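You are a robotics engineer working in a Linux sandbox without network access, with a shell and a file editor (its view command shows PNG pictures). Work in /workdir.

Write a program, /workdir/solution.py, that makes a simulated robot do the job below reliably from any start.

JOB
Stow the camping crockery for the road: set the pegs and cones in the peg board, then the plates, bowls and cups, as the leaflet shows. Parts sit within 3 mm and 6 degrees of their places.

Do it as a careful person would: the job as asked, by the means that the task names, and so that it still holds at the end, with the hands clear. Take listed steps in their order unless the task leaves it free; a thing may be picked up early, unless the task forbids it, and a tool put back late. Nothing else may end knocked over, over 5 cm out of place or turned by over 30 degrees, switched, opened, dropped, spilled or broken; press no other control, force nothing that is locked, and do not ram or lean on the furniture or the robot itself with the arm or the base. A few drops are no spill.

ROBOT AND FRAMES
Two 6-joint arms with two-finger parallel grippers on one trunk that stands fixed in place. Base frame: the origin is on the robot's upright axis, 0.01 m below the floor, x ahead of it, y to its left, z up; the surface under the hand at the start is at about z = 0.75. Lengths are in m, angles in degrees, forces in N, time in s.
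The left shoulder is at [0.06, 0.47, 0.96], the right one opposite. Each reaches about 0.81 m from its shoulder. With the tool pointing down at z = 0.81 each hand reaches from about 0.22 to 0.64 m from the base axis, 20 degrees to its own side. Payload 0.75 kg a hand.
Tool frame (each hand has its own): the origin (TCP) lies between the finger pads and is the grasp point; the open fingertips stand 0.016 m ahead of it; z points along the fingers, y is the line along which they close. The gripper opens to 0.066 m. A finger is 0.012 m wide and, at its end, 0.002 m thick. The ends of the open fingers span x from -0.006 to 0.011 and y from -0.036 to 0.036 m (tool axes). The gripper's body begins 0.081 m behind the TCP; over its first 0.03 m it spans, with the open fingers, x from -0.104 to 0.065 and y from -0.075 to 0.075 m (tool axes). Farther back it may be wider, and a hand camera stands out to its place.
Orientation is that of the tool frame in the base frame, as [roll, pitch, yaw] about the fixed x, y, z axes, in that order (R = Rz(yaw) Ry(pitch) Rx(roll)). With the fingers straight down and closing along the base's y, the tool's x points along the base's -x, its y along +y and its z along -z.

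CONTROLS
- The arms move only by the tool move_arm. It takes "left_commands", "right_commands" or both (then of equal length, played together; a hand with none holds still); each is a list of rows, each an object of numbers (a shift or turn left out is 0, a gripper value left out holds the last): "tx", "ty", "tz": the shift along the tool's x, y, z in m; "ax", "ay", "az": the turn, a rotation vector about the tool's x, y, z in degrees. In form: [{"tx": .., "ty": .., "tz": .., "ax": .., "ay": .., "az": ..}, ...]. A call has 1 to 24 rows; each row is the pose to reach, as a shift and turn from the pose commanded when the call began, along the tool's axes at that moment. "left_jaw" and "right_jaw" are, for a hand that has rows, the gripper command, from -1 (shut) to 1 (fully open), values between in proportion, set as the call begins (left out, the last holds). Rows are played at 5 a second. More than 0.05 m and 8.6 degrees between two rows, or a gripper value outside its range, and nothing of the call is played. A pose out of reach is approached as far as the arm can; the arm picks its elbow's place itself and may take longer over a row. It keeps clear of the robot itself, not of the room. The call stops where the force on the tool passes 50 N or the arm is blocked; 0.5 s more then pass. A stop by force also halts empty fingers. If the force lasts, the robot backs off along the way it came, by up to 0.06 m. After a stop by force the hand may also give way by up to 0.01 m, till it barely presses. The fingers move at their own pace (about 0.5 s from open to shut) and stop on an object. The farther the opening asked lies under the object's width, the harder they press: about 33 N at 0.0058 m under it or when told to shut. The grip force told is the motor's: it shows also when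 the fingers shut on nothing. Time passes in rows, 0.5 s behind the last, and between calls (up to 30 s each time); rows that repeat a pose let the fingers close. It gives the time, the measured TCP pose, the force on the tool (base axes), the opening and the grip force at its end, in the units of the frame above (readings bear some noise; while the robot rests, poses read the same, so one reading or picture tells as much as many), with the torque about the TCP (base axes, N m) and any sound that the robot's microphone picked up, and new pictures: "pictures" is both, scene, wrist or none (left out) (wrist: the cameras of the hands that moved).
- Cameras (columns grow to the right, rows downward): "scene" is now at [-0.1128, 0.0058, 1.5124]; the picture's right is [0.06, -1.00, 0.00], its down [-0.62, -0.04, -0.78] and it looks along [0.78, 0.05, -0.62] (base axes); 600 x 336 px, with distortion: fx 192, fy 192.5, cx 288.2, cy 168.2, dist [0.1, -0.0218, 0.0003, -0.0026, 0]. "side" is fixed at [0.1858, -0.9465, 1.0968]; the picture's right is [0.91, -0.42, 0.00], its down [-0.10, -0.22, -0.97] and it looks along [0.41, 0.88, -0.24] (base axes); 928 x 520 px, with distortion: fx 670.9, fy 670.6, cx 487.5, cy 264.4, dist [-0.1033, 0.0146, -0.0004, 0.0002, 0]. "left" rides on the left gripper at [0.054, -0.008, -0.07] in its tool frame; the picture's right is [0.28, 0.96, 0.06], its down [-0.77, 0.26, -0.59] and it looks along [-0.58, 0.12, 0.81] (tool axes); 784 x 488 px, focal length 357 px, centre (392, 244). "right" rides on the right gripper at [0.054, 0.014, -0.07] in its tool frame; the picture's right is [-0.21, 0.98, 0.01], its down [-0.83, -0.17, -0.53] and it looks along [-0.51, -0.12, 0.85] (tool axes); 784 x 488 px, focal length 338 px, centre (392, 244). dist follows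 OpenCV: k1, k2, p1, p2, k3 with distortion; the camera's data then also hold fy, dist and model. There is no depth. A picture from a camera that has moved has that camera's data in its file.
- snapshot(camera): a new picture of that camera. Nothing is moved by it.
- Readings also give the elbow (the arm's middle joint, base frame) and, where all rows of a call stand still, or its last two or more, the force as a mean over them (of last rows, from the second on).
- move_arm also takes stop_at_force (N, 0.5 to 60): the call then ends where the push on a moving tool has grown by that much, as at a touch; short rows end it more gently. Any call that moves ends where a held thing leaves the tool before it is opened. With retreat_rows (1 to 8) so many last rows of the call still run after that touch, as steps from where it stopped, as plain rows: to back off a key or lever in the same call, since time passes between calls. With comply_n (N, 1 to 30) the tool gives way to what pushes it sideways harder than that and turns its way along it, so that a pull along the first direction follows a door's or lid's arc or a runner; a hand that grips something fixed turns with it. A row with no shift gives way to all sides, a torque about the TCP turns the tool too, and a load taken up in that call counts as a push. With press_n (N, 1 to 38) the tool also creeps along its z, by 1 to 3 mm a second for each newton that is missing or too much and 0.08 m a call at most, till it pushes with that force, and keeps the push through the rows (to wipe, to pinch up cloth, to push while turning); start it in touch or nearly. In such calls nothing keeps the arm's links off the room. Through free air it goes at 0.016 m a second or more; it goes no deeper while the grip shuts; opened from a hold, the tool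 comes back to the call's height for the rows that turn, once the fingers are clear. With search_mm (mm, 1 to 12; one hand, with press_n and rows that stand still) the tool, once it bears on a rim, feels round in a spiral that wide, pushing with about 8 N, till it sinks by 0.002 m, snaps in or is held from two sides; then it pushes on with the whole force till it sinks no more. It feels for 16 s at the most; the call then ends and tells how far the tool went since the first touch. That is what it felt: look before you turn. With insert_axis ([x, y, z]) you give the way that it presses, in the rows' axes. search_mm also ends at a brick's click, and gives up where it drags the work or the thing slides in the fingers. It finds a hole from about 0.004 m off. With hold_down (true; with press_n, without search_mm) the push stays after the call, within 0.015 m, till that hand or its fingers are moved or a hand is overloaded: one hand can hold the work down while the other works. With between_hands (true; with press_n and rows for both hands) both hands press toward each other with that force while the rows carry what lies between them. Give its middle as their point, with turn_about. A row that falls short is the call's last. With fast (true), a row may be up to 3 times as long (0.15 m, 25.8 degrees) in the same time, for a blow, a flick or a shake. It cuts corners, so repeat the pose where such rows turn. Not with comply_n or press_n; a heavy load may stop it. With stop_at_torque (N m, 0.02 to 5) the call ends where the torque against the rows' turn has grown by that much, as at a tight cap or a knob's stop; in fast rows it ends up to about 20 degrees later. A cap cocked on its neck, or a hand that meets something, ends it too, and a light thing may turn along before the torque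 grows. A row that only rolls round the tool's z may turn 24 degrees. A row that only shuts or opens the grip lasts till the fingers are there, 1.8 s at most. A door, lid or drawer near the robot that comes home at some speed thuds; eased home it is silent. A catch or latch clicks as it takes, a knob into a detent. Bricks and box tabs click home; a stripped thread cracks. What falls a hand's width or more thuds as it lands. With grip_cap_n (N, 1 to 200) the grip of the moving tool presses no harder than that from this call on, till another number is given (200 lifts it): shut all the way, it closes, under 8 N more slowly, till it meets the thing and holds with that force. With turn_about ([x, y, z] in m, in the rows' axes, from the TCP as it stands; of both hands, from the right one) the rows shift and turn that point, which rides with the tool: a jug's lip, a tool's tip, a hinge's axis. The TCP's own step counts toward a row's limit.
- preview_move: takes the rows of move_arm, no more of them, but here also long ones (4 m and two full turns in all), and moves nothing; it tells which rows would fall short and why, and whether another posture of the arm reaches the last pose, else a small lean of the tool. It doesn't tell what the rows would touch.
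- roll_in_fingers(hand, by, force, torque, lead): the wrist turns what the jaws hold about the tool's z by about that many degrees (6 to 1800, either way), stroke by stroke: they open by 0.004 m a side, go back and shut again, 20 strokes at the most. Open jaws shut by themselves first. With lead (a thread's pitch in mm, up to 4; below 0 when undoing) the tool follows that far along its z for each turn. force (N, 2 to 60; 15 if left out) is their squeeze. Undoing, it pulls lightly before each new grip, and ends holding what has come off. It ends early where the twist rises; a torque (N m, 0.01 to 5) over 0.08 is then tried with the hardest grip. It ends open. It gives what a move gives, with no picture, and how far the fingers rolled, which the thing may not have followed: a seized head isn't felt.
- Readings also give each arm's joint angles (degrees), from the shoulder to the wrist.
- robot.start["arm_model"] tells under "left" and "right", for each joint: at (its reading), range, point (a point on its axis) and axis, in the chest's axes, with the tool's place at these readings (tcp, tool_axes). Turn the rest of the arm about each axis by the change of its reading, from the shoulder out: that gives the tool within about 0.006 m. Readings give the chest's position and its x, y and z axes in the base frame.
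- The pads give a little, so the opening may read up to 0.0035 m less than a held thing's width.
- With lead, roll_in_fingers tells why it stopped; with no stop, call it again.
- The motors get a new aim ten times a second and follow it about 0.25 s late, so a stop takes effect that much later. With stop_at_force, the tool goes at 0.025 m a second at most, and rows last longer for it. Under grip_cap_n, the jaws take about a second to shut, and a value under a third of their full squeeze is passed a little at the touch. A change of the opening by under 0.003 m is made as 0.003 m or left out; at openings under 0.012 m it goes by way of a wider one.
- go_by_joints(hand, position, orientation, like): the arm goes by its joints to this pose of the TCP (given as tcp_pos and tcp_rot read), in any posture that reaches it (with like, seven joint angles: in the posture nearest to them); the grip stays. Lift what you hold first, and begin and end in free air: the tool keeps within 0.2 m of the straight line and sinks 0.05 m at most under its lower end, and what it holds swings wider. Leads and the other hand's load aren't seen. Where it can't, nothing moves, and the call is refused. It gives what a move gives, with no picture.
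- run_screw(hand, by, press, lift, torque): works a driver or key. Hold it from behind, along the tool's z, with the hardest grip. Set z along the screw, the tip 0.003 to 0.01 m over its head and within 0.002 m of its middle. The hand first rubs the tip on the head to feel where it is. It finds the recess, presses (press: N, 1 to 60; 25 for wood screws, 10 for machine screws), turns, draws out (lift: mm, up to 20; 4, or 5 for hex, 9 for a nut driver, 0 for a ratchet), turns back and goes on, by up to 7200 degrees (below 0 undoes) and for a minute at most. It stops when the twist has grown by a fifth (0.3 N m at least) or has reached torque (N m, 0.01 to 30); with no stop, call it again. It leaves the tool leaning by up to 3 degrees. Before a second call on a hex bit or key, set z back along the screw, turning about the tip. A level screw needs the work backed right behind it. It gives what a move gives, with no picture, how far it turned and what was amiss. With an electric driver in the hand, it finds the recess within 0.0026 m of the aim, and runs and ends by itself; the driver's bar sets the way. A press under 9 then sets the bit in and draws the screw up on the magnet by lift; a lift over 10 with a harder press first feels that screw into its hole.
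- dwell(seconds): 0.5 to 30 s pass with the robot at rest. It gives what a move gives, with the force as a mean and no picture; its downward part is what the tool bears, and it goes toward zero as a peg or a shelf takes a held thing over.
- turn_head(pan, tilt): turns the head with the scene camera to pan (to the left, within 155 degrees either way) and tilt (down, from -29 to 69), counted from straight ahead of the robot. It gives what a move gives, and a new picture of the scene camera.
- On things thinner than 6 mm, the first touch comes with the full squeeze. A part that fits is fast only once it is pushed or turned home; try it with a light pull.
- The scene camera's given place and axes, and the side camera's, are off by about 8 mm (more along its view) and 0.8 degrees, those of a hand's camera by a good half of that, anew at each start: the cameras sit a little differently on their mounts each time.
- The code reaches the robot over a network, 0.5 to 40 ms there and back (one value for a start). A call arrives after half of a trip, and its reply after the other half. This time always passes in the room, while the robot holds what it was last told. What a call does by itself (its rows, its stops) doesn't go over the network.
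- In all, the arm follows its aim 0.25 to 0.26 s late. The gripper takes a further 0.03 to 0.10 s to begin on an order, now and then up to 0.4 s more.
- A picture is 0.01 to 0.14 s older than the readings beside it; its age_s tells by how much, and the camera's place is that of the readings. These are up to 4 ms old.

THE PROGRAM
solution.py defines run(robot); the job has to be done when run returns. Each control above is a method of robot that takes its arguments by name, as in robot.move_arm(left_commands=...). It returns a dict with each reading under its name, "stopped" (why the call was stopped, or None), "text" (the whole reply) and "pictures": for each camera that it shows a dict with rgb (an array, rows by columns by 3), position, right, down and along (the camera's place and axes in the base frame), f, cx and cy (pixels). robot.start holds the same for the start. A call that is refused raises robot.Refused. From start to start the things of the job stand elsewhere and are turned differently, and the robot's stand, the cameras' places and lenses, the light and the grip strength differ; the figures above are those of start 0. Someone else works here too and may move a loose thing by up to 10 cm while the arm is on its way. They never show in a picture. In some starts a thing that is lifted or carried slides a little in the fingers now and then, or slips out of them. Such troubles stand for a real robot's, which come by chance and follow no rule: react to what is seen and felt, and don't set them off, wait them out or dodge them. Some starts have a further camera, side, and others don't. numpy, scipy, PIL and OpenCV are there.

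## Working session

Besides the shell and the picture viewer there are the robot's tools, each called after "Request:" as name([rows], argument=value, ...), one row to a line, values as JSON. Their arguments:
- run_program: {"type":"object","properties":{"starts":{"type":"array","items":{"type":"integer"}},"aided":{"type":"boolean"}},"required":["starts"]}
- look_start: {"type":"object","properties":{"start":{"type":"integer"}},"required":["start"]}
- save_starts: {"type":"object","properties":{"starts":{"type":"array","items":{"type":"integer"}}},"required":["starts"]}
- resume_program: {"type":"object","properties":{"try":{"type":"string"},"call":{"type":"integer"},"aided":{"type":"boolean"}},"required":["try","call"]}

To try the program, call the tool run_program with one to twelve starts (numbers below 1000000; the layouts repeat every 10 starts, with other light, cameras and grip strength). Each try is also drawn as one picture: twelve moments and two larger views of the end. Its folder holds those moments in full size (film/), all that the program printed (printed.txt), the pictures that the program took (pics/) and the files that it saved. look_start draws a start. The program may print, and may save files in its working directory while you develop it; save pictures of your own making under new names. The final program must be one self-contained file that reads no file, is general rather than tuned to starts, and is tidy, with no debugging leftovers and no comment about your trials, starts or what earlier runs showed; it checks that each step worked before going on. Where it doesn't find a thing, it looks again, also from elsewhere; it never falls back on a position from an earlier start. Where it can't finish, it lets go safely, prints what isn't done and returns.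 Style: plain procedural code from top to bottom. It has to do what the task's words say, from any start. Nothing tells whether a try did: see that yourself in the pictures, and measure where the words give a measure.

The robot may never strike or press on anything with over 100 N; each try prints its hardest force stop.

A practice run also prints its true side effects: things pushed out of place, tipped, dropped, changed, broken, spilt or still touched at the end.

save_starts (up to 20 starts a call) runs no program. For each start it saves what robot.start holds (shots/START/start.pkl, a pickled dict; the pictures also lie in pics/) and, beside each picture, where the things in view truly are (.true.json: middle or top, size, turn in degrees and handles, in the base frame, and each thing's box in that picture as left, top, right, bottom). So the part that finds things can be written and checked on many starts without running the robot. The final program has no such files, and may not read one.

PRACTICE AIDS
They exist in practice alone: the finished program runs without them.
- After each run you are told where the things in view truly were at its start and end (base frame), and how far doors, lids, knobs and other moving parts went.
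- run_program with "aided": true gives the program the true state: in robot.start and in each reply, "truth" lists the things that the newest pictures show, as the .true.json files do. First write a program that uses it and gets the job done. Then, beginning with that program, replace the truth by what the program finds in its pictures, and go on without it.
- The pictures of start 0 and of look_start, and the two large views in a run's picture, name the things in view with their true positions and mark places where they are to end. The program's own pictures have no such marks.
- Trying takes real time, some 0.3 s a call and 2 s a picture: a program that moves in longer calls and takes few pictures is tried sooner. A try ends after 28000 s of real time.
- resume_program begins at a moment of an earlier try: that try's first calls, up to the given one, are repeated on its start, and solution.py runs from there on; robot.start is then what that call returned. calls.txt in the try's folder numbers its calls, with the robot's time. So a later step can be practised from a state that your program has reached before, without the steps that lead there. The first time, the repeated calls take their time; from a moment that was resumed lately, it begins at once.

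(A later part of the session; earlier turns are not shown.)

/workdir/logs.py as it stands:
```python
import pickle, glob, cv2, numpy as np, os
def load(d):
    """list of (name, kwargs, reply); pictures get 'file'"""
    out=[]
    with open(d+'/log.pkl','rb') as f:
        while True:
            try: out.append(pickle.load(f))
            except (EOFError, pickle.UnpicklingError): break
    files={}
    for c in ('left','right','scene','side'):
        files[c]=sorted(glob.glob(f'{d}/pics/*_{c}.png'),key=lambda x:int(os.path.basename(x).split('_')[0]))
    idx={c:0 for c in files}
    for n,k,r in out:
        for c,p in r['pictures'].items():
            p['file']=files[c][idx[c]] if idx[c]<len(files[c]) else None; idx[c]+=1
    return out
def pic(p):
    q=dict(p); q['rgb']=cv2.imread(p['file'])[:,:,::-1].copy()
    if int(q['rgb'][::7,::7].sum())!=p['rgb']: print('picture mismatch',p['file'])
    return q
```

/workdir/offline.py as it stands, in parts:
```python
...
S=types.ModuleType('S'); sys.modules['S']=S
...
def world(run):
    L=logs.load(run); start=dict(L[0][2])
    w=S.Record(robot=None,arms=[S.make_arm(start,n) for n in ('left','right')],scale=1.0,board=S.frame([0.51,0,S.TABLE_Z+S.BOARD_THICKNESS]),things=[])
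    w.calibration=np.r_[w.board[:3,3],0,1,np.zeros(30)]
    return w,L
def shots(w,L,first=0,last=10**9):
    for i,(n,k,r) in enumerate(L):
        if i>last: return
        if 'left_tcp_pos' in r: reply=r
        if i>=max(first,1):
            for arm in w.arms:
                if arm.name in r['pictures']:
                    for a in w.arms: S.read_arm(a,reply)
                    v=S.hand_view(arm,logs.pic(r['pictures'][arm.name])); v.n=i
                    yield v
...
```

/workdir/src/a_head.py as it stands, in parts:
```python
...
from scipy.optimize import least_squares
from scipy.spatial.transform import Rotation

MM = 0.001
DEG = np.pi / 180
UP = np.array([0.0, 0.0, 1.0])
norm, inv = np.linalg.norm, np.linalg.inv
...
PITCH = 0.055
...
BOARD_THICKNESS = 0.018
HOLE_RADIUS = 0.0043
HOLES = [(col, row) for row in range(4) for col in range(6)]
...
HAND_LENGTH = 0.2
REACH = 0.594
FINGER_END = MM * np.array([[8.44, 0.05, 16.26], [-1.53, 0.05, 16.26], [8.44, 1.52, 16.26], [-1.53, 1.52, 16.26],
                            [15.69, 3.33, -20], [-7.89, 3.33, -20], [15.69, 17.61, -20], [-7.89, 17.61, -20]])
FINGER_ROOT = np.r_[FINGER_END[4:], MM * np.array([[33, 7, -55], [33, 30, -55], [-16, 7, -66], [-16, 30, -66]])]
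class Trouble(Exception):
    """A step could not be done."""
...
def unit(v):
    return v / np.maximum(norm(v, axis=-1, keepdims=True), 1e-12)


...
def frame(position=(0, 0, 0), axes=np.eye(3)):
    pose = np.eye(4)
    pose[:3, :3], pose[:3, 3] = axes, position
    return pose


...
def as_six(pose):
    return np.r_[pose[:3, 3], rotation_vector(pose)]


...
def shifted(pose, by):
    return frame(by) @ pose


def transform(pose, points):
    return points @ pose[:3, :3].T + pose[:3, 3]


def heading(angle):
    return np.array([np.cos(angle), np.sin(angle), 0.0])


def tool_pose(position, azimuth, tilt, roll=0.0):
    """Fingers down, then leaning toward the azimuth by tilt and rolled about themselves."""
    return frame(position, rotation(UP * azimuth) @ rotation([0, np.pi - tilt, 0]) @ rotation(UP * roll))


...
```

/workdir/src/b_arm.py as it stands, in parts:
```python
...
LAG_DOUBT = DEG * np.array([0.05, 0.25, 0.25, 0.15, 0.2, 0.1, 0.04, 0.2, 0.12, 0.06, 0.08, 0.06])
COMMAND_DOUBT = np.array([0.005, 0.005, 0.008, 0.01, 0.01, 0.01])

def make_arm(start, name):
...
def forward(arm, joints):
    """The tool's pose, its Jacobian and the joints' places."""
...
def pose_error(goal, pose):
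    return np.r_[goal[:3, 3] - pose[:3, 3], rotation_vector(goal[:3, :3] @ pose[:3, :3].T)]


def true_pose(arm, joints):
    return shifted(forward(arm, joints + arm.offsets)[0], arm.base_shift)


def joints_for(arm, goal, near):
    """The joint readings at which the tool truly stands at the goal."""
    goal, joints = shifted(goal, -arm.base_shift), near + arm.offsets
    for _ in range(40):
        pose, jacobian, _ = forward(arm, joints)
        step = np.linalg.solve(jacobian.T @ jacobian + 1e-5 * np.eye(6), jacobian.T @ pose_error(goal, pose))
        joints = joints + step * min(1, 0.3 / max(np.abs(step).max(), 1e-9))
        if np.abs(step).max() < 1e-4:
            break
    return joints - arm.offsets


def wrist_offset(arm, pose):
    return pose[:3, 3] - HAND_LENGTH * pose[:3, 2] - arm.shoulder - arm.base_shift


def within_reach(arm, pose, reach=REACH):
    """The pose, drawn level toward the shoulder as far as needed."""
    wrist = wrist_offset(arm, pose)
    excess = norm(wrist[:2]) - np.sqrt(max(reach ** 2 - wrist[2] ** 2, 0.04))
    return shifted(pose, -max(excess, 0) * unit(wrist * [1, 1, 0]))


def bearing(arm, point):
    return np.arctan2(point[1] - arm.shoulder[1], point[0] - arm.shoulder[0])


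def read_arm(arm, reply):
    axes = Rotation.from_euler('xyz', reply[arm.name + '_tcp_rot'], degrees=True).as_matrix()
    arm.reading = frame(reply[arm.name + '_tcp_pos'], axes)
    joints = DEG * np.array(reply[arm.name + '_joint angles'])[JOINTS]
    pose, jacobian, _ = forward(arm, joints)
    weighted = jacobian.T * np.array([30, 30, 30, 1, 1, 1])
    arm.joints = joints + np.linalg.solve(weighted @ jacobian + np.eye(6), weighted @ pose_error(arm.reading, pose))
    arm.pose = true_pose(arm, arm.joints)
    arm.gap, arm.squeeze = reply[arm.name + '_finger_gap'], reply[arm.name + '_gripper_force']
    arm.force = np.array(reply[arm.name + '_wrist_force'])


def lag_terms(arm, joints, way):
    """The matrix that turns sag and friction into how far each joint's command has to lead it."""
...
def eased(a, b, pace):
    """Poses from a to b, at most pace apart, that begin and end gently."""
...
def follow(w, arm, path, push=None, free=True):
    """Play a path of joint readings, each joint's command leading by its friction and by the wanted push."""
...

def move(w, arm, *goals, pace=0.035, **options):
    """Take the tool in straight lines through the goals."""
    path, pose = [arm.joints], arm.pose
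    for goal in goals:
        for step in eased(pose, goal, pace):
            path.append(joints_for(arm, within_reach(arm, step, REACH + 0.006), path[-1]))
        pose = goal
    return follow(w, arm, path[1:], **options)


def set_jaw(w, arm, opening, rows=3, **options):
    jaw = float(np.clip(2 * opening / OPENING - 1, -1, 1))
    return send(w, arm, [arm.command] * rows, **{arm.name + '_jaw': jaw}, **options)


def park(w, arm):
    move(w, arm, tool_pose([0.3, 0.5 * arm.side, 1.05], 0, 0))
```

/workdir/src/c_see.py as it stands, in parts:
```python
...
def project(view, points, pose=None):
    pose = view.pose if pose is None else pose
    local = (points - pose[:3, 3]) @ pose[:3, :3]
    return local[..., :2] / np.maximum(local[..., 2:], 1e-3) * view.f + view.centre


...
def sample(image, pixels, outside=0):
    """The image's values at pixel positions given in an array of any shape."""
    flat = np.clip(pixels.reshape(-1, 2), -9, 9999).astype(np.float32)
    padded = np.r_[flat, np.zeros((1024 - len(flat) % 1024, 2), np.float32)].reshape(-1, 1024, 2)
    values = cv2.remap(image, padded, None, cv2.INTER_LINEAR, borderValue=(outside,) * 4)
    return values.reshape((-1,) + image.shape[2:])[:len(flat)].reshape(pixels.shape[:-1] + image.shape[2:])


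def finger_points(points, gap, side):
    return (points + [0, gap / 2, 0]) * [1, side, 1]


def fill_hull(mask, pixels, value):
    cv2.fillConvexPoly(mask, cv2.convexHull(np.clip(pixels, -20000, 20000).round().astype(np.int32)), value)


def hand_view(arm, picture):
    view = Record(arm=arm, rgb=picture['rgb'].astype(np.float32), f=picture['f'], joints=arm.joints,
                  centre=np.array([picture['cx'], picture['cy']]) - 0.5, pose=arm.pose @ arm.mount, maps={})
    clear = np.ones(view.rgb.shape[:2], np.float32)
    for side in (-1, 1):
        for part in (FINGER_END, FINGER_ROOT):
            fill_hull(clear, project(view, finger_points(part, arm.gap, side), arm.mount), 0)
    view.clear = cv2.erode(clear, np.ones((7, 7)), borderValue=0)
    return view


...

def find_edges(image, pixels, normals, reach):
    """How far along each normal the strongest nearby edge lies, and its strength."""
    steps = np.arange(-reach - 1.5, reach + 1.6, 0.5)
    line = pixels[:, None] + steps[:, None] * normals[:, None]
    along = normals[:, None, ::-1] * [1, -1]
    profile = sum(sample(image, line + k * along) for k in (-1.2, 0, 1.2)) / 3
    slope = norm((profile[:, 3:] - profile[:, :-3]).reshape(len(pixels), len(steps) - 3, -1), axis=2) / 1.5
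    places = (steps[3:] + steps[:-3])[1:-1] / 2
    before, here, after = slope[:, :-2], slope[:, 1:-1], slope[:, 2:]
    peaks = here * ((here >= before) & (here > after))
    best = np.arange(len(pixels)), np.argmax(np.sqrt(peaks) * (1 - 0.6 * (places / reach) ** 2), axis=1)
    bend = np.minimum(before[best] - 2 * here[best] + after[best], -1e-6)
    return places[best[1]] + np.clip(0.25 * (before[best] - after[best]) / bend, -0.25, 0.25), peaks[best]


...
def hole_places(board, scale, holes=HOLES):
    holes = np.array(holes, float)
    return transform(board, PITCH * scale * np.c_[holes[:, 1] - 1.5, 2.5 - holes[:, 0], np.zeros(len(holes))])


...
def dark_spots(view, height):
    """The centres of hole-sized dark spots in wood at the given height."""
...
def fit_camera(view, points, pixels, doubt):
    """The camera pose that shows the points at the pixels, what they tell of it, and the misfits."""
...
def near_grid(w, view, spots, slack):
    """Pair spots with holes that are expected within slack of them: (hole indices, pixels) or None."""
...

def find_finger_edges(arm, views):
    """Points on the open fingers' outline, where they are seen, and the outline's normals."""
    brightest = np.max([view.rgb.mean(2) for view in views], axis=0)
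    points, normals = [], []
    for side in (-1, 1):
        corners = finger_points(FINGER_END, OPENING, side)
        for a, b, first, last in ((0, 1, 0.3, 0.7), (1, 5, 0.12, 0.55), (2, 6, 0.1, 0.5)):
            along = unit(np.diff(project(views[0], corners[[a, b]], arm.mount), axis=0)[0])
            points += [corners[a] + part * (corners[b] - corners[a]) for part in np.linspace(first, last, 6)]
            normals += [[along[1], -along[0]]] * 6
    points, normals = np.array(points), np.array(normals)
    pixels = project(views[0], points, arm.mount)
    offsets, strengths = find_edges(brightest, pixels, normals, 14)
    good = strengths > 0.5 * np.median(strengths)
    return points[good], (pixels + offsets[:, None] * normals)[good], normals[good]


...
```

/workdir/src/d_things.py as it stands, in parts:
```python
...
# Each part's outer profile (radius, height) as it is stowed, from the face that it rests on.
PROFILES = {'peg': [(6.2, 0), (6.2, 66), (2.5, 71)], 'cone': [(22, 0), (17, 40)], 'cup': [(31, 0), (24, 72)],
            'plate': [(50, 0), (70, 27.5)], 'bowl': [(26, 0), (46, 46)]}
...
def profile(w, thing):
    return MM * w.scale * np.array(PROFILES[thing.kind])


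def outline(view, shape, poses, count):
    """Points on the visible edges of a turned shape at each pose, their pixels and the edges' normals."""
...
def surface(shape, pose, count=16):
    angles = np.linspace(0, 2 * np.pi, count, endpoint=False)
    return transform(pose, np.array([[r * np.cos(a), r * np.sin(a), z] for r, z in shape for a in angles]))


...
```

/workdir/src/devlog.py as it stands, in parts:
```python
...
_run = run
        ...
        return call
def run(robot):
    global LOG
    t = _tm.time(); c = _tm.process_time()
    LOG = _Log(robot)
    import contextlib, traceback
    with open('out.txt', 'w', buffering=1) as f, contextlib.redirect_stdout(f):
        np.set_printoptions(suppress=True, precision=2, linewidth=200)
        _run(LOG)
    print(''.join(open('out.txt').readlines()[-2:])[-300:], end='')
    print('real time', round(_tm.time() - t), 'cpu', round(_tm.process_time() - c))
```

```bash
cd /workdir && python3 - <<'EOF'
s=open('src/d_things.py').read()
a=s.index("PROFILES = "); b=s.index("HUES =")
s=s[:a]+"""PROFILES = {'peg': [(6.1, 0), (6.1, 65.4), (2.6, 70.3)], 'cone': [(21.8, 0), (21.8, 12), (16.9, 36)],
            'plate': [(54.7, 0), (69.9, 25.6)], 'bowl': [(29.2, 0), (46.8, 47.2)], 'cup': [(30.7, 0), (24.7, 71.1)]}
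"""+s[b:]
open('src/d_things.py','w').write(s)

s=open('src/b_arm.py').read()
a=s.index("def joints_for"); b=s.index("def wrist_offset")
s=s[:a]+'''def joints_for(arm, goal, near):
    """The joint readings at which the tool truly stands at the goal; a straight wrist may miss its azimuth."""
    goal, joints = shifted(goal, -arm.base_shift), near
    weights, stay = np.array([1, 1, 1, 0.1, 0.1, 0.003]), np.diag([0, 0, 0, 3e-5, 0, 0])
    for _ in range(40):
        pose, jacobian, _ = forward(arm, joints + arm.offsets)
        weighted = jacobian.T * weights
        step = np.linalg.solve(weighted @ jacobian + stay + 1e-5 * np.eye(6), weighted @ pose_error(goal, pose) + stay @ (near - joints))
        joints = joints + step * min(1, 0.3 / max(np.abs(step).max(), 1e-9))
        if np.abs(step).max() < 1e-4:
            break
    return joints


'''+s[b:]
s=s.replace('''    arm.force = np.array(reply[arm.name + '_wrist_force'])
''','''    arm.force = np.array(reply[arm.name + '_wrist_force'])
    if arm.held:
        arm.held.pose = arm.pose @ arm.grip
''')
s=s.replace("COMMAND_DOUBT = np","SOFTNESS = DEG / np.array([1.5, 6, 6, 0.8, 0.8, 0.8])\nCOMMAND_DOUBT = np")
s=s[:s.index("def park")].rstrip()+"\n"
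open('src/b_arm.py','w').write(s)

s=open('src/c_see.py').read()
a=s.index("def hand_view"); b=s.index("def find_edges")
s=s[:a]+'''def hand_view(w, arm, picture):
    view = Record(arm=arm, rgb=picture['rgb'].astype(np.float32), f=picture['f'], joints=arm.joints,
                  centre=np.array([picture['cx'], picture['cy']]) - 0.5, pose=arm.pose @ arm.mount, maps={})
    clear = np.ones(view.rgb.shape[:2], np.float32)
    for each in w.arms:
        for points in [finger_points(part, each.gap, side) for side in (-1, 1) for part in (FINGER_END, FINGER_ROOT)]:
            points = transform(each.pose, points)
            if each is arm or transform(inv(view.pose), points)[:, 2].min() > 0.01:
                fill_hull(clear, project(view, points), 0)
    view.clear = cv2.erode(clear, np.ones((7, 7)), borderValue=0)
    return view


def snapshot(w, arm):
    return hand_view(w, arm, w.robot.snapshot(camera=arm.name)['pictures'][arm.name])


'''+s[b:]
s=s.replace('''def find_finger_edges''','''def anchor(w, view):
    """Set the view's pose by the calibration, and correct it by the board's holes where it shows them."""
    view.pose = true_pose(view.arm, view.joints) @ view.arm.mount
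    match = near_grid(w, view, dark_spots(view, w.board[2, 3]), 0.009)
    before = view.pose  #DEV
    if match:
        view.pose = fit_camera(view, hole_places(w.board, w.scale)[match[0]], match[1], 0.0008)[0]
    view.fix = (len(match[0]) if match else 0, as_six(inv(before) @ view.pose) / [MM, MM, MM, DEG, DEG, DEG])  #DEV
    return view


def find_finger_edges''')
open('src/c_see.py','w').write(s)
s=open('offline.py').read()
s=s.replace("S.hand_view(arm,","S.hand_view(w,arm,")
open('offline.py','w').write(s)
EOF
cat > src/e_plan.py <<'EOF'


# ---------------------------------------------------------------- keeping clear

def box_points(low, high, counts):
    return np.stack(np.meshgrid(*map(np.linspace, low, high, counts)), -1).reshape(-1, 3)


def hand_points(arm, gap):
    """Points over the fingers, the gripper's body and its camera, in the tool frame."""
    finger = np.concatenate([np.linspace(part[:4], part[4:], 6) for part in (FINGER_END, FINGER_ROOT[[0, 1, 2, 3, 4, 6, 5, 7]])])
    finger = np.concatenate([finger, (finger[:, ::2] + finger[:, 1::2]) / 2], 1).reshape(-1, 3)
    camera = arm.mount[:3, 3] + box_points([-0.012, -0.012, -0.022], [0.018, 0.012, 0.004], (3, 3, 3))
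    return np.r_[finger_points(finger, gap, 1), finger_points(finger, gap, -1), camera,
                 box_points([-0.03, -0.075, -0.125], [0.035, 0.075, -0.081], (4, 9, 3)),
                 box_points([-0.104, -0.025, -0.11], [-0.05, 0.025, -0.081], (4, 3, 2))]


def distance_to(shape, pose, points):
    """How far the points lie outside a turned shape."""
    local = transform(inv(pose), points)
    section = np.stack([norm(local[..., :2], axis=-1), local[..., 2]], -1)
    corners = np.r_[[[0, 0]], shape, [[0, shape[-1, 1]]]]
    sides = np.diff(corners, axis=0)
    offsets = section[..., None, :] - corners[:-1]
    depth = (offsets * unit(sides[:, ::-1] * [1, -1])).sum(-1).max(-1)
    along = np.clip((offsets * sides).sum(-1) / (sides ** 2).sum(-1), 0, 1)
    return np.where(depth < 0, depth, norm(offsets - along[..., None] * sides, axis=-1).min(-1))


def clearance(w, arm, poses, gap, spared=(), load=np.zeros((0, 3))):
    """The least distance from the hand and its load at these poses to the other parts and the other hand."""
    points = np.concatenate([transform(pose, np.r_[hand_points(arm, gap), load]) for pose in poses])
    low, other = points[points[:, 2] < w.board[2, 3] + 0.11], partner(w, arm)
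    least = cKDTree(transform(other.pose, hand_points(other, other.gap))).query(points[::3], distance_upper_bound=0.06)[0].min() - 0.025
    for thing in w.things:
        if len(low) and thing.pose is not None and not thing.holder and all(thing is not each for each in spared):
            near = low[norm(low[:, :2] - thing.pose[:2, 3], axis=1) < 0.11]
            least = min(least, distance_to(profile(w, thing), thing.pose, near).min(initial=1))
    return min(least, 0.03)


def partner(w, arm):
    return w.arms[arm is w.arms[0]]


def posture(arm, pose):
    """The joints for a pose and how awkward they are (0 if at ease), or None where they can't reach it."""
    wrist = wrist_offset(arm, pose)
    if not 0.19 < norm(wrist[:2]) <= norm(wrist) < REACH:
        return None
    waist, slope = np.arctan2(-wrist[1], wrist[0]), np.arccos(norm(wrist) / 0.607)
    seed = arm.rest + [waist - arm.rest[0], 0, 0, -arm.rest[3], 0, -arm.rest[5]]
    lean = np.arctan2(pose[:3, 2] @ heading(-waist), -pose[2, 2])
    straight = tool_pose(pose[:3, 3] - HAND_LENGTH * pose[:3, 2], -waist, lean) @ frame(UP * HAND_LENGTH)
    joints = joints_for(arm, pose, joints_for(arm, straight, seed))
    missed = pose_error(pose, true_pose(arm, joints))
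    if norm(missed[:3]) > MM or norm(missed[3:]) > 4 * DEG or (np.abs(joints - arm.limits.mean(1)) > np.diff(arm.limits)[:, 0] / 2 - 4 * DEG).any():
        return None
    strain = max(0, norm(wrist) - 0.555) / 0.03, max(0, 0.27 - norm(wrist)) / 0.08, joints[3] / (45 * DEG), joints[5] / (250 * DEG)
    return (joints, np.square(strain).sum()) if abs(joints[3]) < 75 * DEG else None


def hardship(w, arm, poses, gap, spared=()):
    """How ill a series of hand poses suits the arm and the room; infinite where it can't be done."""
    postures = [posture(arm, pose) for pose in (poses[0], poses[-1])[:len(poses)]]
    if None in postures:
        return np.inf
    return max(strain for _, strain in postures) + (max(0, 0.013 - clearance(w, arm, poses, gap, spared)) / 0.005) ** 2


def load_points(w, arm):
    if not arm.held:
        return np.zeros((0, 3))
    shape = profile(w, arm.held)
    pin = [[HOLE_RADIUS, -PIN * w.scale]] * (arm.held.kind in PINNED)
    return surface(np.array([*pin, *np.linspace(shape[0], shape[-1], 4)]), arm.grip, 24)


def travel(w, arm, goal):
    """Go to the goal by the joints, on the lowest way that keeps clear."""
    found = posture(arm, goal)
    if found is None:
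        raise Trouble('a pose is out of reach')
    load, best = load_points(w, arm), None
    for level in w.board[2, 3] + np.arange(0.06, 0.29, 0.02):
        ends = [shifted(pose, UP * max(0, level - pose[2, 3])) for pose in (arm.pose, goal)]
        first, last = (joints_for(arm, within_reach(arm, end), near) for end, near in zip(ends, (arm.joints, found[0])))
        count = int(norm(pose_error(*ends) / [0.025, 0.025, 0.025, 0.1, 0.1, 0.1])) + 2
        across = [first + (last - first) * (1 - np.cos(angle)) / 2 for angle in np.linspace(0, np.pi, count + 1)]
        poses = [true_pose(arm, joints) for joints in np.linspace(first, last, 2 * count)]
        room = clearance(w, arm, poses, arm.gap, load=load)
        if best is None or room > best[0] + MM:
            best = room, ends, across
        if room > 0.018:
            break
    room, ends, across = best
    if room < -0.01:
        raise Trouble('the way is blocked')
    path = line_path(arm, arm.joints, ends[0]) + across[1:] + line_path(arm, found[0], ends[1])[-2::-1] + [found[0]]
    if follow(w, arm, path):
        raise Trouble('the arm was stopped on its way')


def park(w, arm):
    travel(w, arm, tool_pose([0.32, 0.47 * arm.side, 1.03], 0, 0))


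def look_at(w, arm, point, distance=0.24, tilt=25, turn=0):
    """Aim the hand's camera at a point, from where nothing stands between them."""
    options = []
    for swing in range(-60, 61, 15):
        for lean in range(-15, 50, 10):
            for far in (distance, distance + 0.05, distance + 0.12):
                pose = tool_pose(point, bearing(arm, point) + swing * DEG, lean * DEG)
                camera = pose @ arm.mount
                pose = shifted(pose, point - camera[:3, 3] - far * unit(camera[:3, :3] @ [0, -0.15, 1]))
                options.append((((swing - turn) / 30) ** 2 + ((lean - tilt) / 20) ** 2 + (far - distance) / 0.06, pose))
    best = np.inf, None
    for cost, pose in sorted(options, key=lambda option: option[0]):
        if cost < best[0] and pose[2, 3] > w.board[2, 3] + 0.07:
            sight = np.linspace(point, (pose @ arm.mount)[:3, 3], 40)
            gaps = [distance_to(profile(w, thing), thing.pose, sight) for thing in w.things if thing.pose is not None and not thing.holder]
            cost += sum(3 * (gap.min() < 0.012 < gap[0]) for gap in gaps) + hardship(w, arm, [pose], arm.gap)
            best = min(best, (cost, pose), key=lambda option: option[0])
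    if best[1] is None:
        raise Trouble('a place cannot be seen')
    travel(w, arm, best[1])
EOF
sed -i 's/^from scipy.spatial.transform import Rotation/from scipy.spatial import cKDTree\nfrom scipy.spatial.transform import Rotation/; s/^HOLE_RADIUS = 0.0043/HOLE_RADIUS = 0.0043\nPIN = 0.0137\nPINNED = ('"'peg', 'cone'"')/' src/a_head.py
python3 - <<'EOF'
s=open('/workdir/src/b_arm.py').read()
a=s.index("def move("); b=s.index("def set_jaw")
s=s[:a]+'''def line_path(arm, joints, goal, pace=0.03):
    path = [joints]
    for step in eased(true_pose(arm, joints), goal, pace):
        path.append(joints_for(arm, within_reach(arm, step, REACH + 0.006), path[-1]))
    return path[1:]


def move(w, arm, *goals, pace=0.03, **options):
    """Take the tool in straight lines through the goals."""
    path = [arm.joints]
    for goal in goals:
        path += line_path(arm, path[-1], goal, pace)
    return follow(w, arm, path[1:], **options)


'''+s[b:]
open('/workdir/src/b_arm.py','w').write(s)
s=open('/workdir/src/devlog.py').read()
s=s.replace("def run(robot):","""def checkpoint(w, note=''):
    import copy, zlib
    class P(_pk.Pickler):
        def persistent_id(s, o):
            return 1 if o is w.robot or isinstance(o, np.ndarray) and o.size > 5000 else None
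    with open('state_%d.pkl' % LOG.n, 'wb') as f: P(f).dump(w)
    print('CHECKPOINT', LOG.n, note)
def restored(robot):
    import base64, io, zlib
    class U(_pk.Unpickler):
        def persistent_load(s, i): return None
    w = U(io.BytesIO(zlib.decompress(base64.b64decode(STATE)))).load(); w.robot = robot
    return w
def mark(view, items, name=''):
    im = cv2.resize(view.rgb.astype(np.uint8)[:, :, ::-1], None, fx=2, fy=2, interpolation=cv2.INTER_CUBIC)
    for shape, pose in items:
        p, px, n = outline(view, shape, pose[None], 60)
        for q, m in zip(px[0], n[0]):
            if norm(m) > .5 and abs(q).max() < 3000: cv2.circle(im, tuple(int(round(c)) for c in q * 2 + .5), 1, (255, 0, 255), -1)
    cv2.imwrite('m%04d_%s%s.jpg' % (LOG.n, view.arm.name[0], name), im[::-1, ::-1])
def six(v): return np.round(np.asarray(v) / [MM, MM, MM, DEG, DEG, DEG][:len(v)], 1)
def run(robot):""")
s=s.replace("s.n = 0\n","s.n = globals().get('FIRST', 0)\n")
s=s.replace("        _run(LOG)\n","        try: _run(LOG)\n        except Exception: print(traceback.format_exc()); raise\n")
open('/workdir/src/devlog.py','w').write(s)
EOF
cat > resume.sh <<'EOF'
#!/bin/bash
# usage: resume.sh rundir call main.py
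cd /workdir; ./build.sh $3
python3 - <<PY
import base64,zlib
open('solution.py','a').write("FIRST = $2\nSTATE = %r\n"%base64.b64encode(zlib.compress(open('$1/state_$2.pkl','rb').read())).decode())
PY
EOF
chmod +x resume.sh; head -5 runs/008_start9/calls.txt | cut -c1-200
```

```text
1 2.8 s move_arm
2 6.1 s move_arm
3 7.3 s turn_head
4 11.2 s move_arm
5 11.3 s snapshot
```

```bash
cd /workdir && cat > src/f_survey.py <<'EOF'


# ---------------------------------------------------------------- the leaflet and the first look

def plan_in_panel(view, corners):
    """Read a four-cornered drawing as the board from above: how sure the reading is, and each colour's hole."""
    board = np.float32([[-175, 120], [175, 120], [175, -126], [-175, -126]])
    to_picture = cv2.getPerspectiveTransform(board, corners.astype(np.float32))
    angles = np.arange(24) * np.pi / 12

    def ring(radius):
        points = (np.array(HOLES)[:, None] - [2.5, 1.5]) * PITCH / MM + radius * np.c_[np.cos(angles), np.sin(angles)]
        return np.log(sample(view.rgb, cv2.perspectiveTransform(points, to_picture)) + 12)

    wood = np.median(ring(37)[:6].reshape(-1, 3), axis=0)
    marks = {'teal': (55, [-1, 1, 0], 0.2), 'orange': (38, [1, -1, 0], 0.18), 'blue': (14, [0, -1, 1], 0.65),
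             'red': (14, [1, -1, 0], 0.4), 'yellow': (14, [0.5, 0.8, -0.3], 0.16)}
    plan, sureness, free = {}, 1, np.ones(len(HOLES))
    for colour, (radius, channels, least) in marks.items():
        shares = ((ring(radius) - wood) @ channels > least).mean(1) * free
        plan[colour] = HOLES[shares.argmax()]
        sureness = min(sureness, shares.max() - np.sort(shares)[-2] * (radius < 20))
        free *= norm(np.subtract(HOLES, plan[colour]), axis=1) * PITCH / MM > 1.5 * radius
    return sureness, plan


def plans_in_view(view):
    soft = cv2.GaussianBlur(view.rgb, (0, 0), 0.8)[:, :, 2]
    drawn = soft < 0.62 * cv2.dilate(cv2.erode(soft, np.ones((3, 3))), np.ones((41, 41)))
    plans = []
    for contour in cv2.findContours(cv2.morphologyEx(drawn.astype(np.uint8), cv2.MORPH_OPEN, np.ones((3, 3))), cv2.RETR_LIST, cv2.CHAIN_APPROX_SIMPLE)[0]:
        hull = cv2.convexHull(contour)
        corners = cv2.approxPolyDP(hull, 0.025 * cv2.arcLength(hull, True), True)[:, 0]
        if len(corners) == 4 and 1200 < cv2.contourArea(hull) < 60000:
            rays = np.c_[(corners - view.centre) / view.f, np.ones(4)] @ view.pose[:3, :3].T
            spread = rays[:, 1:] / rays[:, :1] - np.mean(rays[:, 1:] / rays[:, :1], axis=0)
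            plans.append(plan_in_panel(view, corners[np.argsort(np.arctan2(spread[:, 1], spread[:, 0]) % (2 * np.pi))]))
    return plans
EOF
cat > an11.py <<'EOF'
from offline import *
import io, contextlib
for run in sys.argv[1:]:
    w,L=world(run)
    o=[]
    for v in shots(w,L):
        P=sorted(S.plans_in_view(v),key=lambda p:-p[0])
        o+=['%s%d %.2f %s'%(v.arm.name[0],v.n,s,''.join('%d%d'%h for h in p.values())) for s,p in P if s>.25]
    print(run,*o,sep=' | ')
for i in range(20):
    s=pickle.load(open(f'shots/{i}/start.pkl','rb'))
    w=S.Record(arms=[S.make_arm(s,n) for n in ('left','right')])
    o=[]
    for a in w.arms:
        o+=['%.2f %s'%(q,''.join('%d%d'%h for h in p.values())) for q,p in S.plans_in_view(S.hand_view(w,a,s['pictures'][a.name])) if q>.25]
    print(i,o)
EOF
python3 an11.py runs/008_start{1,2,7,9} runs/004_start{0,3,5,6} | cut -c1-330
```

```text
runs/008_start1 | l7 1.00 1242503010 | l9 1.00 1242503010 | l13 1.00 1242503010 | r24 1.00 1242503010 | r30 1.00 1242503010 | r32 1.00 1242503010 | r34 1.00 1242503010 | r38 1.00 1242503010 | r40 1.00 1242503010 | r42 1.00 1242503010 | r45 1.00 1242503010
runs/008_start2 | l7 1.00 1242501030 | l9 1.00 1242501030 | l11 1.00 1242501030 | r24 1.00 1242501030 | r26 1.00 1242501030 | r30 1.00 1242501030 | r34 0.58 1342501030 | r38 1.00 1242501030 | r40 1.00 1242501030 | r45 1.00 1242501030
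runs/008_start7 | l7 1.00 1242301050 | l9 1.00 1242301050 | l13 0.71 1242301050 | r24 1.00 1242301050 | r30 1.00 1242301050 | r32 1.00 1242301050 | r34 1.00 1242301050 | r38 1.00 1242301050 | r40 1.00 1242301050 | r42 1.00 1242301050
runs/008_start9 | l7 0.54 1242305010 | l9 1.00 1242305010 | l13 1.00 1242305010 | r24 1.00 1242305010 | r30 1.00 1242305010 | r32 1.00 1242305010 | r34 1.00 1242305010 | r40 1.00 1242305010 | r42 1.00 1242305010
runs/004_start0 | l4 1.00 1242503010 | l5 1.00 1242503010 | l6 1.00 1242503010 | l8 1.00 1242503010 | l9 1.00 1242503010 | l10 1.00 1242503010 | l12 1.00 1242503010 | l13 1.00 1242503010 | l14 1.00 1242503010 | l15 1.00 1242503010 | l16 1.00 1242503010 | l17 1.00 1242503010 | l18 1.00 1242503010 | l20 1.00 1242503010 | l21 1.00 
runs/004_start3
runs/004_start5 | l4 0.58 1242503010 | l5 0.62 1242503010 | l6 0.50 1242503010 | l8 0.88 1242503010 | l9 0.92 1242503010 | l10 0.83 1242503010 | l12 0.50 1242503010 | l13 0.62 1242503010 | l14 0.88 1242503010 | l16 0.67 1242503010 | l17 0.58 1242503010 | l18 0.96 1242503010 | l20 0.79 1242503010 | l21 0.79 1242503010 | l22 1.00 
runs/004_start6 | l4 1.00 1242305010 | l5 1.00 1242305010 | l6 1.00 1242305010 | l8 1.00 1242305010 | l10 1.00 1242305010 | l12 1.00 1242305010 | l15 1.00 1242305010 | l16 1.00 1242305010 | l17 1.00 1242305010 | l18 1.00 1242305010 | l21 1.00 1242305010 | l22 1.00 1242305010 | l25 1.00 1242305010 | l26 1.00 1242305010 | r38 1.00
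0 ['0.96 1242503010']
1 ['1.00 1242503010']
2 ['0.67 1242501030']
3 []
4 ['1.00 1242301050']
5 ['0.38 1242503010']
6 ['1.00 1242305010']
7 ['1.00 1242301050']
8 ['1.00 1242501030']
9 ['0.88 1242305010']
10 ['1.00 1242503010']
11 ['1.00 1242503010']
12 []
13 []
14 []
15 ['1.00 1242503010', '1.00 1242503010']
16 []
17 ['0.42 1242301050']
18 ['1.00 1242501030']
19 ['0.79 1242305010']
```

```bash
cd /workdir && cat > an12.py <<'EOF'
from offline import *
rects=[]
orig=S.plan_in_panel
def hook(view,corners):
    r=orig(view,corners)
    H=cv2.getPerspectiveTransform(corners.astype(np.float32),np.float32([[0,0],[175,0],[175,123],[0,123]]))
    im=cv2.warpPerspective(view.rgb,H,(175,123))
    if im[46,46,1]>1.1*im[46,46,0] and im[46,129,0]>1.5*im[46,129,1]:
        L=np.log(im+12); print(tag,'%.2f'%r[0],*[ (L[y,x]-L[88,72]).round(2) for y,x in ((46,46),(46,129),(101,46),(101,101),(101,156))],im[88,72])
        im=np.ascontiguousarray(im.astype(np.uint8)[:,:,::-1]); cv2.putText(im,'%s %.2f'%(tag,r[0]),(2,12),0,.45,(255,255,255),1); rects.append(im)
    return r
S.plan_in_panel=hook
for i in range(20):
    s=pickle.load(open(f'shots/{i}/start.pkl','rb'))
    w=S.Record(arms=[S.make_arm(s,n) for n in ('left','right')])
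    for a in w.arms: tag=f'{i}{a.name[0]}'; S.plans_in_view(S.hand_view(w,a,s['pictures'][a.name]))
for run in ('runs/004_start3','runs/004_start5'):
    w,L=world(run)
    for v in shots(w,L):
        if v.n%4==0: tag=run[-1]+v.arm.name[0]+str(v.n); S.plans_in_view(v)
while len(rects)%9: rects.append(rects[0]*0)
cv2.imwrite('v/a.png',np.vstack([np.hstack(rects[i:i+9]) for i in range(0,len(rects),9)]))
EOF
python3 an12.py
```

```text
0r 0.96 [-0.34  0.28  0.56] [ 0.14 -0.2  -0.26] [ 0.32  0.38 -0.22] [ 0.11 -0.54 -0.24] [-0.89 -0.25  0.51] [142.91  95.14  61.33]
1r 1.00 [-0.36  0.27  0.77] [ 0.21 -0.16 -0.4 ] [ 0.31  0.37 -0.54] [ 0.15 -0.56 -0.36] [-0.9  -0.33  0.69] [101.35  71.62  32.62]
2r 0.67 [-0.39  0.27  0.64] [ 0.17 -0.21 -0.25] [ 0.17 -0.59 -0.15] [ 0.31  0.33 -0.42] [-0.96 -0.27  0.63] [147.74  95.02  50.31]
3r 0.00 [-0.4   0.27  0.4 ] [ 0.18 -0.22 -0.15] [ 0.33  0.35 -0.21] [-1.02 -0.23  0.38] [ 0.12 -0.6  -0.08] [124.91  88.93  60.66]
4r 1.00 [-0.37  0.26  0.86] [ 0.19 -0.18 -0.62] [ 0.19 -0.51 -0.53] [-0.87 -0.32  0.84] [ 0.28  0.35 -0.69] [136.42  99.42  37.84]
5r 0.38 [-0.32  0.26  0.51] [ 0.15 -0.22 -0.2 ] [ 0.32  0.35 -0.17] [ 0.11 -0.54 -0.15] [-0.88 -0.27  0.42] [129.76  94.21  67.11]
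6r 1.00 [-0.31  0.25  0.7 ] [ 0.18 -0.17 -0.45] [ 0.28  0.34 -0.4 ] [-0.8  -0.28  0.65] [ 0.09 -0.55 -0.42] [130.28  89.93  45.57]
7r 1.00 [-0.42  0.26  0.85] [ 0.22 -0.21 -0.66] [ 0.21 -0.59 -0.49] [-0.97 -0.3   0.89] [ 0.29  0.33 -0.98] [116.72  83.66  34.1 ]
8r 1.00 [-0.28  0.2   0.53] [ 0.14 -0.15 -0.32] [ 0.1  -0.45 -0.34] [ 0.29  0.34 -0.13] [-0.75 -0.33  0.42] [133.69 112.56  79.16]
9r 0.88 [-0.29  0.27  0.6 ] [ 0.2  -0.15 -0.23] [ 0.31  0.34 -0.22] [-0.84 -0.27  0.52] [ 0.1  -0.55 -0.25] [158.   117.06  69.05]
10r 1.00 [-0.33  0.22  0.65] [ 0.15 -0.2  -0.47] [ 0.31  0.37 -0.32] [ 0.13 -0.5  -0.4 ] [-0.85 -0.34  0.58] [126.    96.51  59.49]
11r 1.00 [-0.4   0.32  0.71] [ 0.19 -0.24 -0.44] [ 0.34  0.42 -0.51] [ 0.17 -0.56 -0.19] [-0.97 -0.21  0.7 ] [136.12  83.07  45.43]
12r 0.00 [-0.39  0.3   0.47] [ 0.22 -0.17 -0.08] [ 0.16 -0.57 -0.06] [ 0.32  0.33 -0.26] [-1.02 -0.25  0.36] [124.89  82.39  56.4 ]
15l 1.00 [-0.41  0.25  0.63] [ 0.22 -0.2  -0.36] [ 0.33  0.37 -0.48] [ 0.15 -0.67 -0.36] [-0.93 -0.28  0.64] [110.52  78.1   40.52]
15r 1.00 [-0.41  0.3   0.73] [ 0.22 -0.22 -0.39] [ 0.31  0.37 -0.64] [ 0.18 -0.62 -0.22] [-1.01 -0.27  0.74] [162.09 106.91  55.  ]
16r 0.00 [-0.34  0.27  0.44] [ 0.17 -0.22 -0.13] [ 0.33  0.34 -0.14] [-0.91 -0.21  0.4 ] [ 0.07 -0.59 -0.16] [111.78  76.43  54.75]
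17r 0.42 [-0.39  0.3   0.5 ] [ 0.21 -0.24 -0.17] [ 0.16 -0.64 -0.07] [-0.98 -0.21  0.5 ] [ 0.31  0.31 -0.34] [119.79  81.    49.69]
18r 1.00 [-0.36  0.26  0.56] [ 0.19 -0.23 -0.28] [ 0.15 -0.6  -0.2 ] [ 0.3   0.33 -0.41] [-0.91 -0.26  0.51] [109.  80.  49.]
19r 0.79 [-0.43  0.36  0.55] [ 0.22 -0.23 -0.1 ] [ 0.3   0.33 -0.43] [-1.07 -0.2   0.53] [ 0.11 -0.76 -0.08] [185.22 115.    69.44]
3l4 0.00 [-0.32  0.28  0.47] [ 0.18 -0.22 -0.15] [ 0.36  0.37 -0.1 ] [-0.95 -0.21  0.44] [ 0.12 -0.58 -0.08] [122.08  92.52  63.54]
3l8 0.00 [-0.33  0.27  0.41] [ 0.21 -0.19 -0.1 ] [ 0.36  0.37 -0.12] [-0.99 -0.22  0.38] [ 0.14 -0.6  -0.11] [129.42  98.66  71.66]
3l12 0.00 [-0.42  0.25  0.4 ] [ 0.15 -0.22 -0.17] [ 0.32  0.36 -0.18] [-0.91 -0.2   0.42] [ 0.11 -0.52 -0.09] [131.38  95.94  70.  ]
3l16 0.00 [-0.32  0.3   0.44] [ 0.18 -0.2  -0.15] [ 0.36  0.37 -0.12] [-0.93 -0.2   0.38] [ 0.11 -0.55 -0.11] [126.57  94.32  69.02]
3l20 0.00 [-0.33  0.29  0.45] [ 0.2  -0.21 -0.13] [ 0.39  0.39 -0.13] [-0.87 -0.16  0.43] [ 0.15 -0.58 -0.1 ] [121.48  91.4   65.72]
3l24 0.00 [-0.31  0.29  0.47] [ 0.2  -0.18 -0.08] [ 0.37  0.38 -0.13] [-0.89 -0.15  0.45] [ 0.17 -0.52 -0.  ] [120.31  91.49  63.62]
3r48 0.00 [-0.33  0.32  0.5 ] [ 0.2  -0.23 -0.12] [ 0.38  0.39 -0.13] [-0.91 -0.17  0.44] [ 0.16 -0.55 -0.03] [126.62  90.62  60.88]
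3r52 0.00 [-0.34  0.3   0.5 ] [ 0.22 -0.2  -0.08] [ 0.4  0.4 -0.1] [-0.89 -0.14  0.49] [ 0.15 -0.58 -0.02] [113.31  81.    52.31]
3r56 0.00 [-0.37  0.29  0.47] [ 0.22 -0.19 -0.12] [ 0.39  0.4  -0.12] [-0.85 -0.13  0.47] [ 0.17 -0.56 -0.01] [104.41  73.55  48.5 ]
5l4 0.58 [-0.32  0.26  0.53] [ 0.15 -0.22 -0.26] [ 0.32  0.37 -0.17] [ 0.11 -0.54 -0.2 ] [-0.88 -0.31  0.42] [126.85  97.91  56.91]
5l8 0.88 [-0.32  0.26  0.52] [ 0.17 -0.21 -0.25] [ 0.34  0.37 -0.15] [ 0.13 -0.54 -0.19] [-0.89 -0.3   0.43] [114.    87.89  50.71]
5l12 0.50 [-0.32  0.25  0.53] [ 0.16 -0.22 -0.25] [ 0.33  0.36 -0.18] [ 0.12 -0.53 -0.19] [-0.87 -0.29  0.43] [118.11  91.32  52.39]
5l16 0.67 [-0.31  0.26  0.53] [ 0.16 -0.2  -0.24] [ 0.33  0.37 -0.15] [ 0.11 -0.54 -0.21] [-0.89 -0.29  0.43] [126.49  97.74  56.74]
5l20 0.79 [-0.31  0.25  0.53] [ 0.16 -0.22 -0.26] [ 0.33  0.35 -0.17] [ 0.12 -0.54 -0.2 ] [-0.9  -0.32  0.41] [116.99  90.99  52.02]
5l24 0.88 [-0.31  0.26  0.52] [ 0.15 -0.23 -0.28] [ 0.34  0.37 -0.17] [ 0.1  -0.55 -0.22] [-0.9  -0.33  0.4 ] [117.47  91.47  53.16]
5r48 0.42 [-0.32  0.25  0.47] [ 0.16 -0.23 -0.24] [ 0.33  0.35 -0.18] [ 0.12 -0.56 -0.18] [-0.92 -0.29  0.37] [105.88  77.56  56.38]
5r52 0.21 [-0.32  0.26  0.48] [ 0.16 -0.2  -0.18] [ 0.34  0.36 -0.17] [ 0.12 -0.53 -0.16] [-0.92 -0.27  0.39] [100.5  72.5  52. ]
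5r56 0.04 [-0.31  0.29  0.5 ] [ 0.18 -0.18 -0.21] [ 0.34  0.37 -0.15] [ 0.12 -0.53 -0.17] [-0.91 -0.27  0.39] [108.62  77.34  56.75]
```

View /workdir/v/a.png

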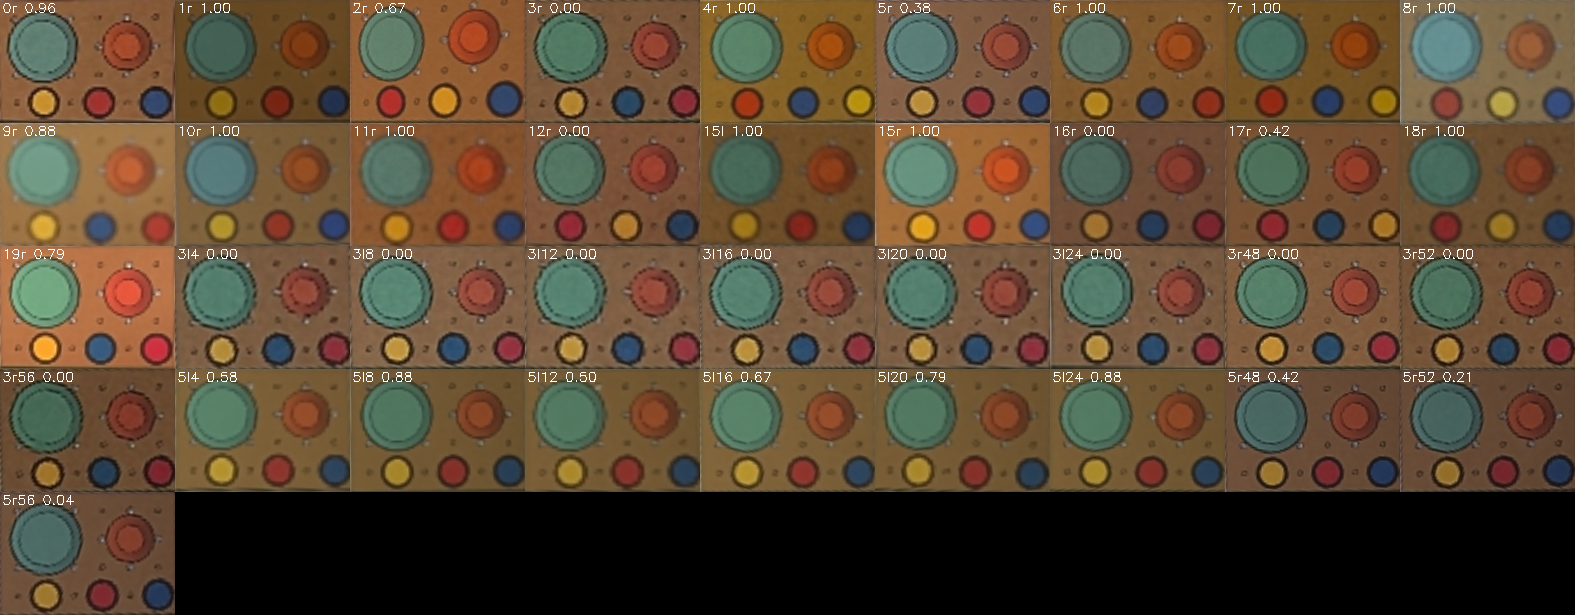

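```bash
cd /workdir && python3 - <<'EOF'
s=open('src/f_survey.py').read()
a=s.index("    marks = {"); b=s.index("    plan, sureness")
s=s[:a]+"""    marks = {'teal': (55, [-1, 1, 0], 0.25), 'orange': (38, [1, -1, 0], 0.17), 'blue': (14, [-1, 0, 0], 0.4),
             'red': (14, [1, -1, 0], 0.33), 'yellow': (14, [1, 1, 0], 0.3)}
"""+s[b:]
s=s.replace("(0, 0), 0.8)[:, :, 2]","(0, 0), 0.8)[:, :, 1:].mean(2)").replace("soft < 0.62","soft < 0.72")
open('src/f_survey.py','w').write(s)
EOF
python3 an11.py runs/008_start{1,9} runs/004_start{3,5} | cut -c1-200
python3 - <<'EOF'
import json,cv2,numpy as np
for i in range(20):
  for c in ('right','left'):
    im=cv2.imread(f'/workdir/shots/{i}/pics/000_{c}.png')[:,:,::-1].astype(np.float32)
    T=json.load(open(f'/workdir/shots/{i}/pics/000_{c}.true.json'))['things']
    hsv=cv2.cvtColor(cv2.GaussianBlur(im,(0,0),1.2)/255,cv2.COLOR_RGB2HSV)
    o={}
    for t in T:
        l,tp,r,b=t['box']; x,y=(l+r)//2,(tp+b)//2
        if not(3<x<780 and 3<y<484): continue
        h=hsv[y,x]
        if h[2]<.17 and 'cone' not in t['name']: continue
        n=t['name'].split()[-1]
        if n=='cup': n='cup%d'%(t['centre'][0]*100)
        if (n in('peg','plate'))==(c=='left') or n=='board': o[n]='%d/%.2f/%.2f'%tuple(h)
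    print(i,c[0],*['%s %s'%kv for kv in sorted(o.items())],end=' | ' if c=='right' else '\n')
EOF
```

```text
runs/008_start1 | l7 1.00 1242503010 | l9 1.00 1242503010 | l13 1.00 1242503010 | r24 1.00 1242503010 | r30 1.00 1242503010 | r32 1.00 1242503010 | r34 1.00 1242503010 | r38 1.00 1242503010 | r40 1.00
runs/008_start9 | l7 1.00 1242305010 | l9 1.00 1242305010 | l13 1.00 1242305010 | r24 1.00 1242305010 | r24 0.33 5341321023 | r30 1.00 1242305010 | r32 1.00 1242305010 | r34 1.00 1242305010 | r40 1.00
runs/004_start3 | l4 1.00 1242305010 | l5 1.00 1242305010 | l6 1.00 1242305010 | l8 1.00 1242305010 | l9 1.00 1242305010 | l10 1.00 1242305010 | l11 1.00 1242305010 | l12 1.00 1242305010 | l13 1.00 12
runs/004_start5 | l4 1.00 1242503010 | l5 1.00 1242503010 | l6 1.00 1242503010 | l8 1.00 1242503010 | l9 1.00 1242503010 | l10 1.00 1242503010 | l12 1.00 1242503010 | l13 1.00 1242503010 | l14 1.00 12
0 ['1.00 1242503010']
1 ['1.00 1242503010']
2 ['0.67 1242501030']
3 ['1.00 1242305010']
4 ['1.00 1242301050']
5 ['1.00 1242503010']
6 ['1.00 1242305010']
7 ['1.00 1242301050']
8 ['1.00 1242501030']
9 ['1.00 1242305010']
10 ['1.00 1242503010']
11 ['1.00 1242503010']
12 ['1.00 1242501030']
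13 []
14 []
15 ['1.00 1242503010', '1.00 1242503010']
16 ['1.00 1242305010']
17 ['1.00 1242301050']
18 ['1.00 1242501030']
19 ['1.00 1242305010']Traceback (most recent call last):
  File "<stdin>", line 9, in <module>
KeyError: 'box'
```

```bash
cd /workdir && python3 - <<'EOF'
import json,cv2,numpy as np
for i in range(20):
  for c in ('right','left'):
    im=cv2.imread(f'/workdir/shots/{i}/pics/000_{c}.png')[:,:,::-1].astype(np.float32)
    T=json.load(open(f'/workdir/shots/{i}/pics/000_{c}.true.json'))['things']
    hsv=cv2.cvtColor(cv2.GaussianBlur(im,(0,0),1.2)/255,cv2.COLOR_RGB2HSV)
    o={}
    for t in T:
        if 'box' not in t: continue
        l,tp,r,b=t['box']; x,y=(l+r)//2,(tp+b)//2
        if not(3<x<780 and 3<y<484): continue
        h=hsv[y,x]
        if h[2]<.17 and 'cone' not in t['name']: continue
        n=t['name'].split()[-1]
        if n=='cup': n='cup%d'%(t['centre'][0]*100)
        if (n in('peg','plate'))==(c=='left') or n=='board': o[n]='%d/%.2f/%.2f'%tuple(h)
    print(i,c[0],*['%s %s'%kv for kv in sorted(o.items())],end=' | ' if c=='right' else '\n')
EOF
```

```text
0 r cone 11/0.15/0.25 cup41 224/0.47/0.29 cup61 40/0.81/0.56 | 0 l board 40/0.11/0.19 peg 218/0.12/0.63 plate 187/0.44/1.00Traceback (most recent call last):
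  File "<stdin>", line 5, in <module>
FileNotFoundError: [Errno 2] No such file or directory: '/workdir/shots/1/pics/000_right.true.json'
```

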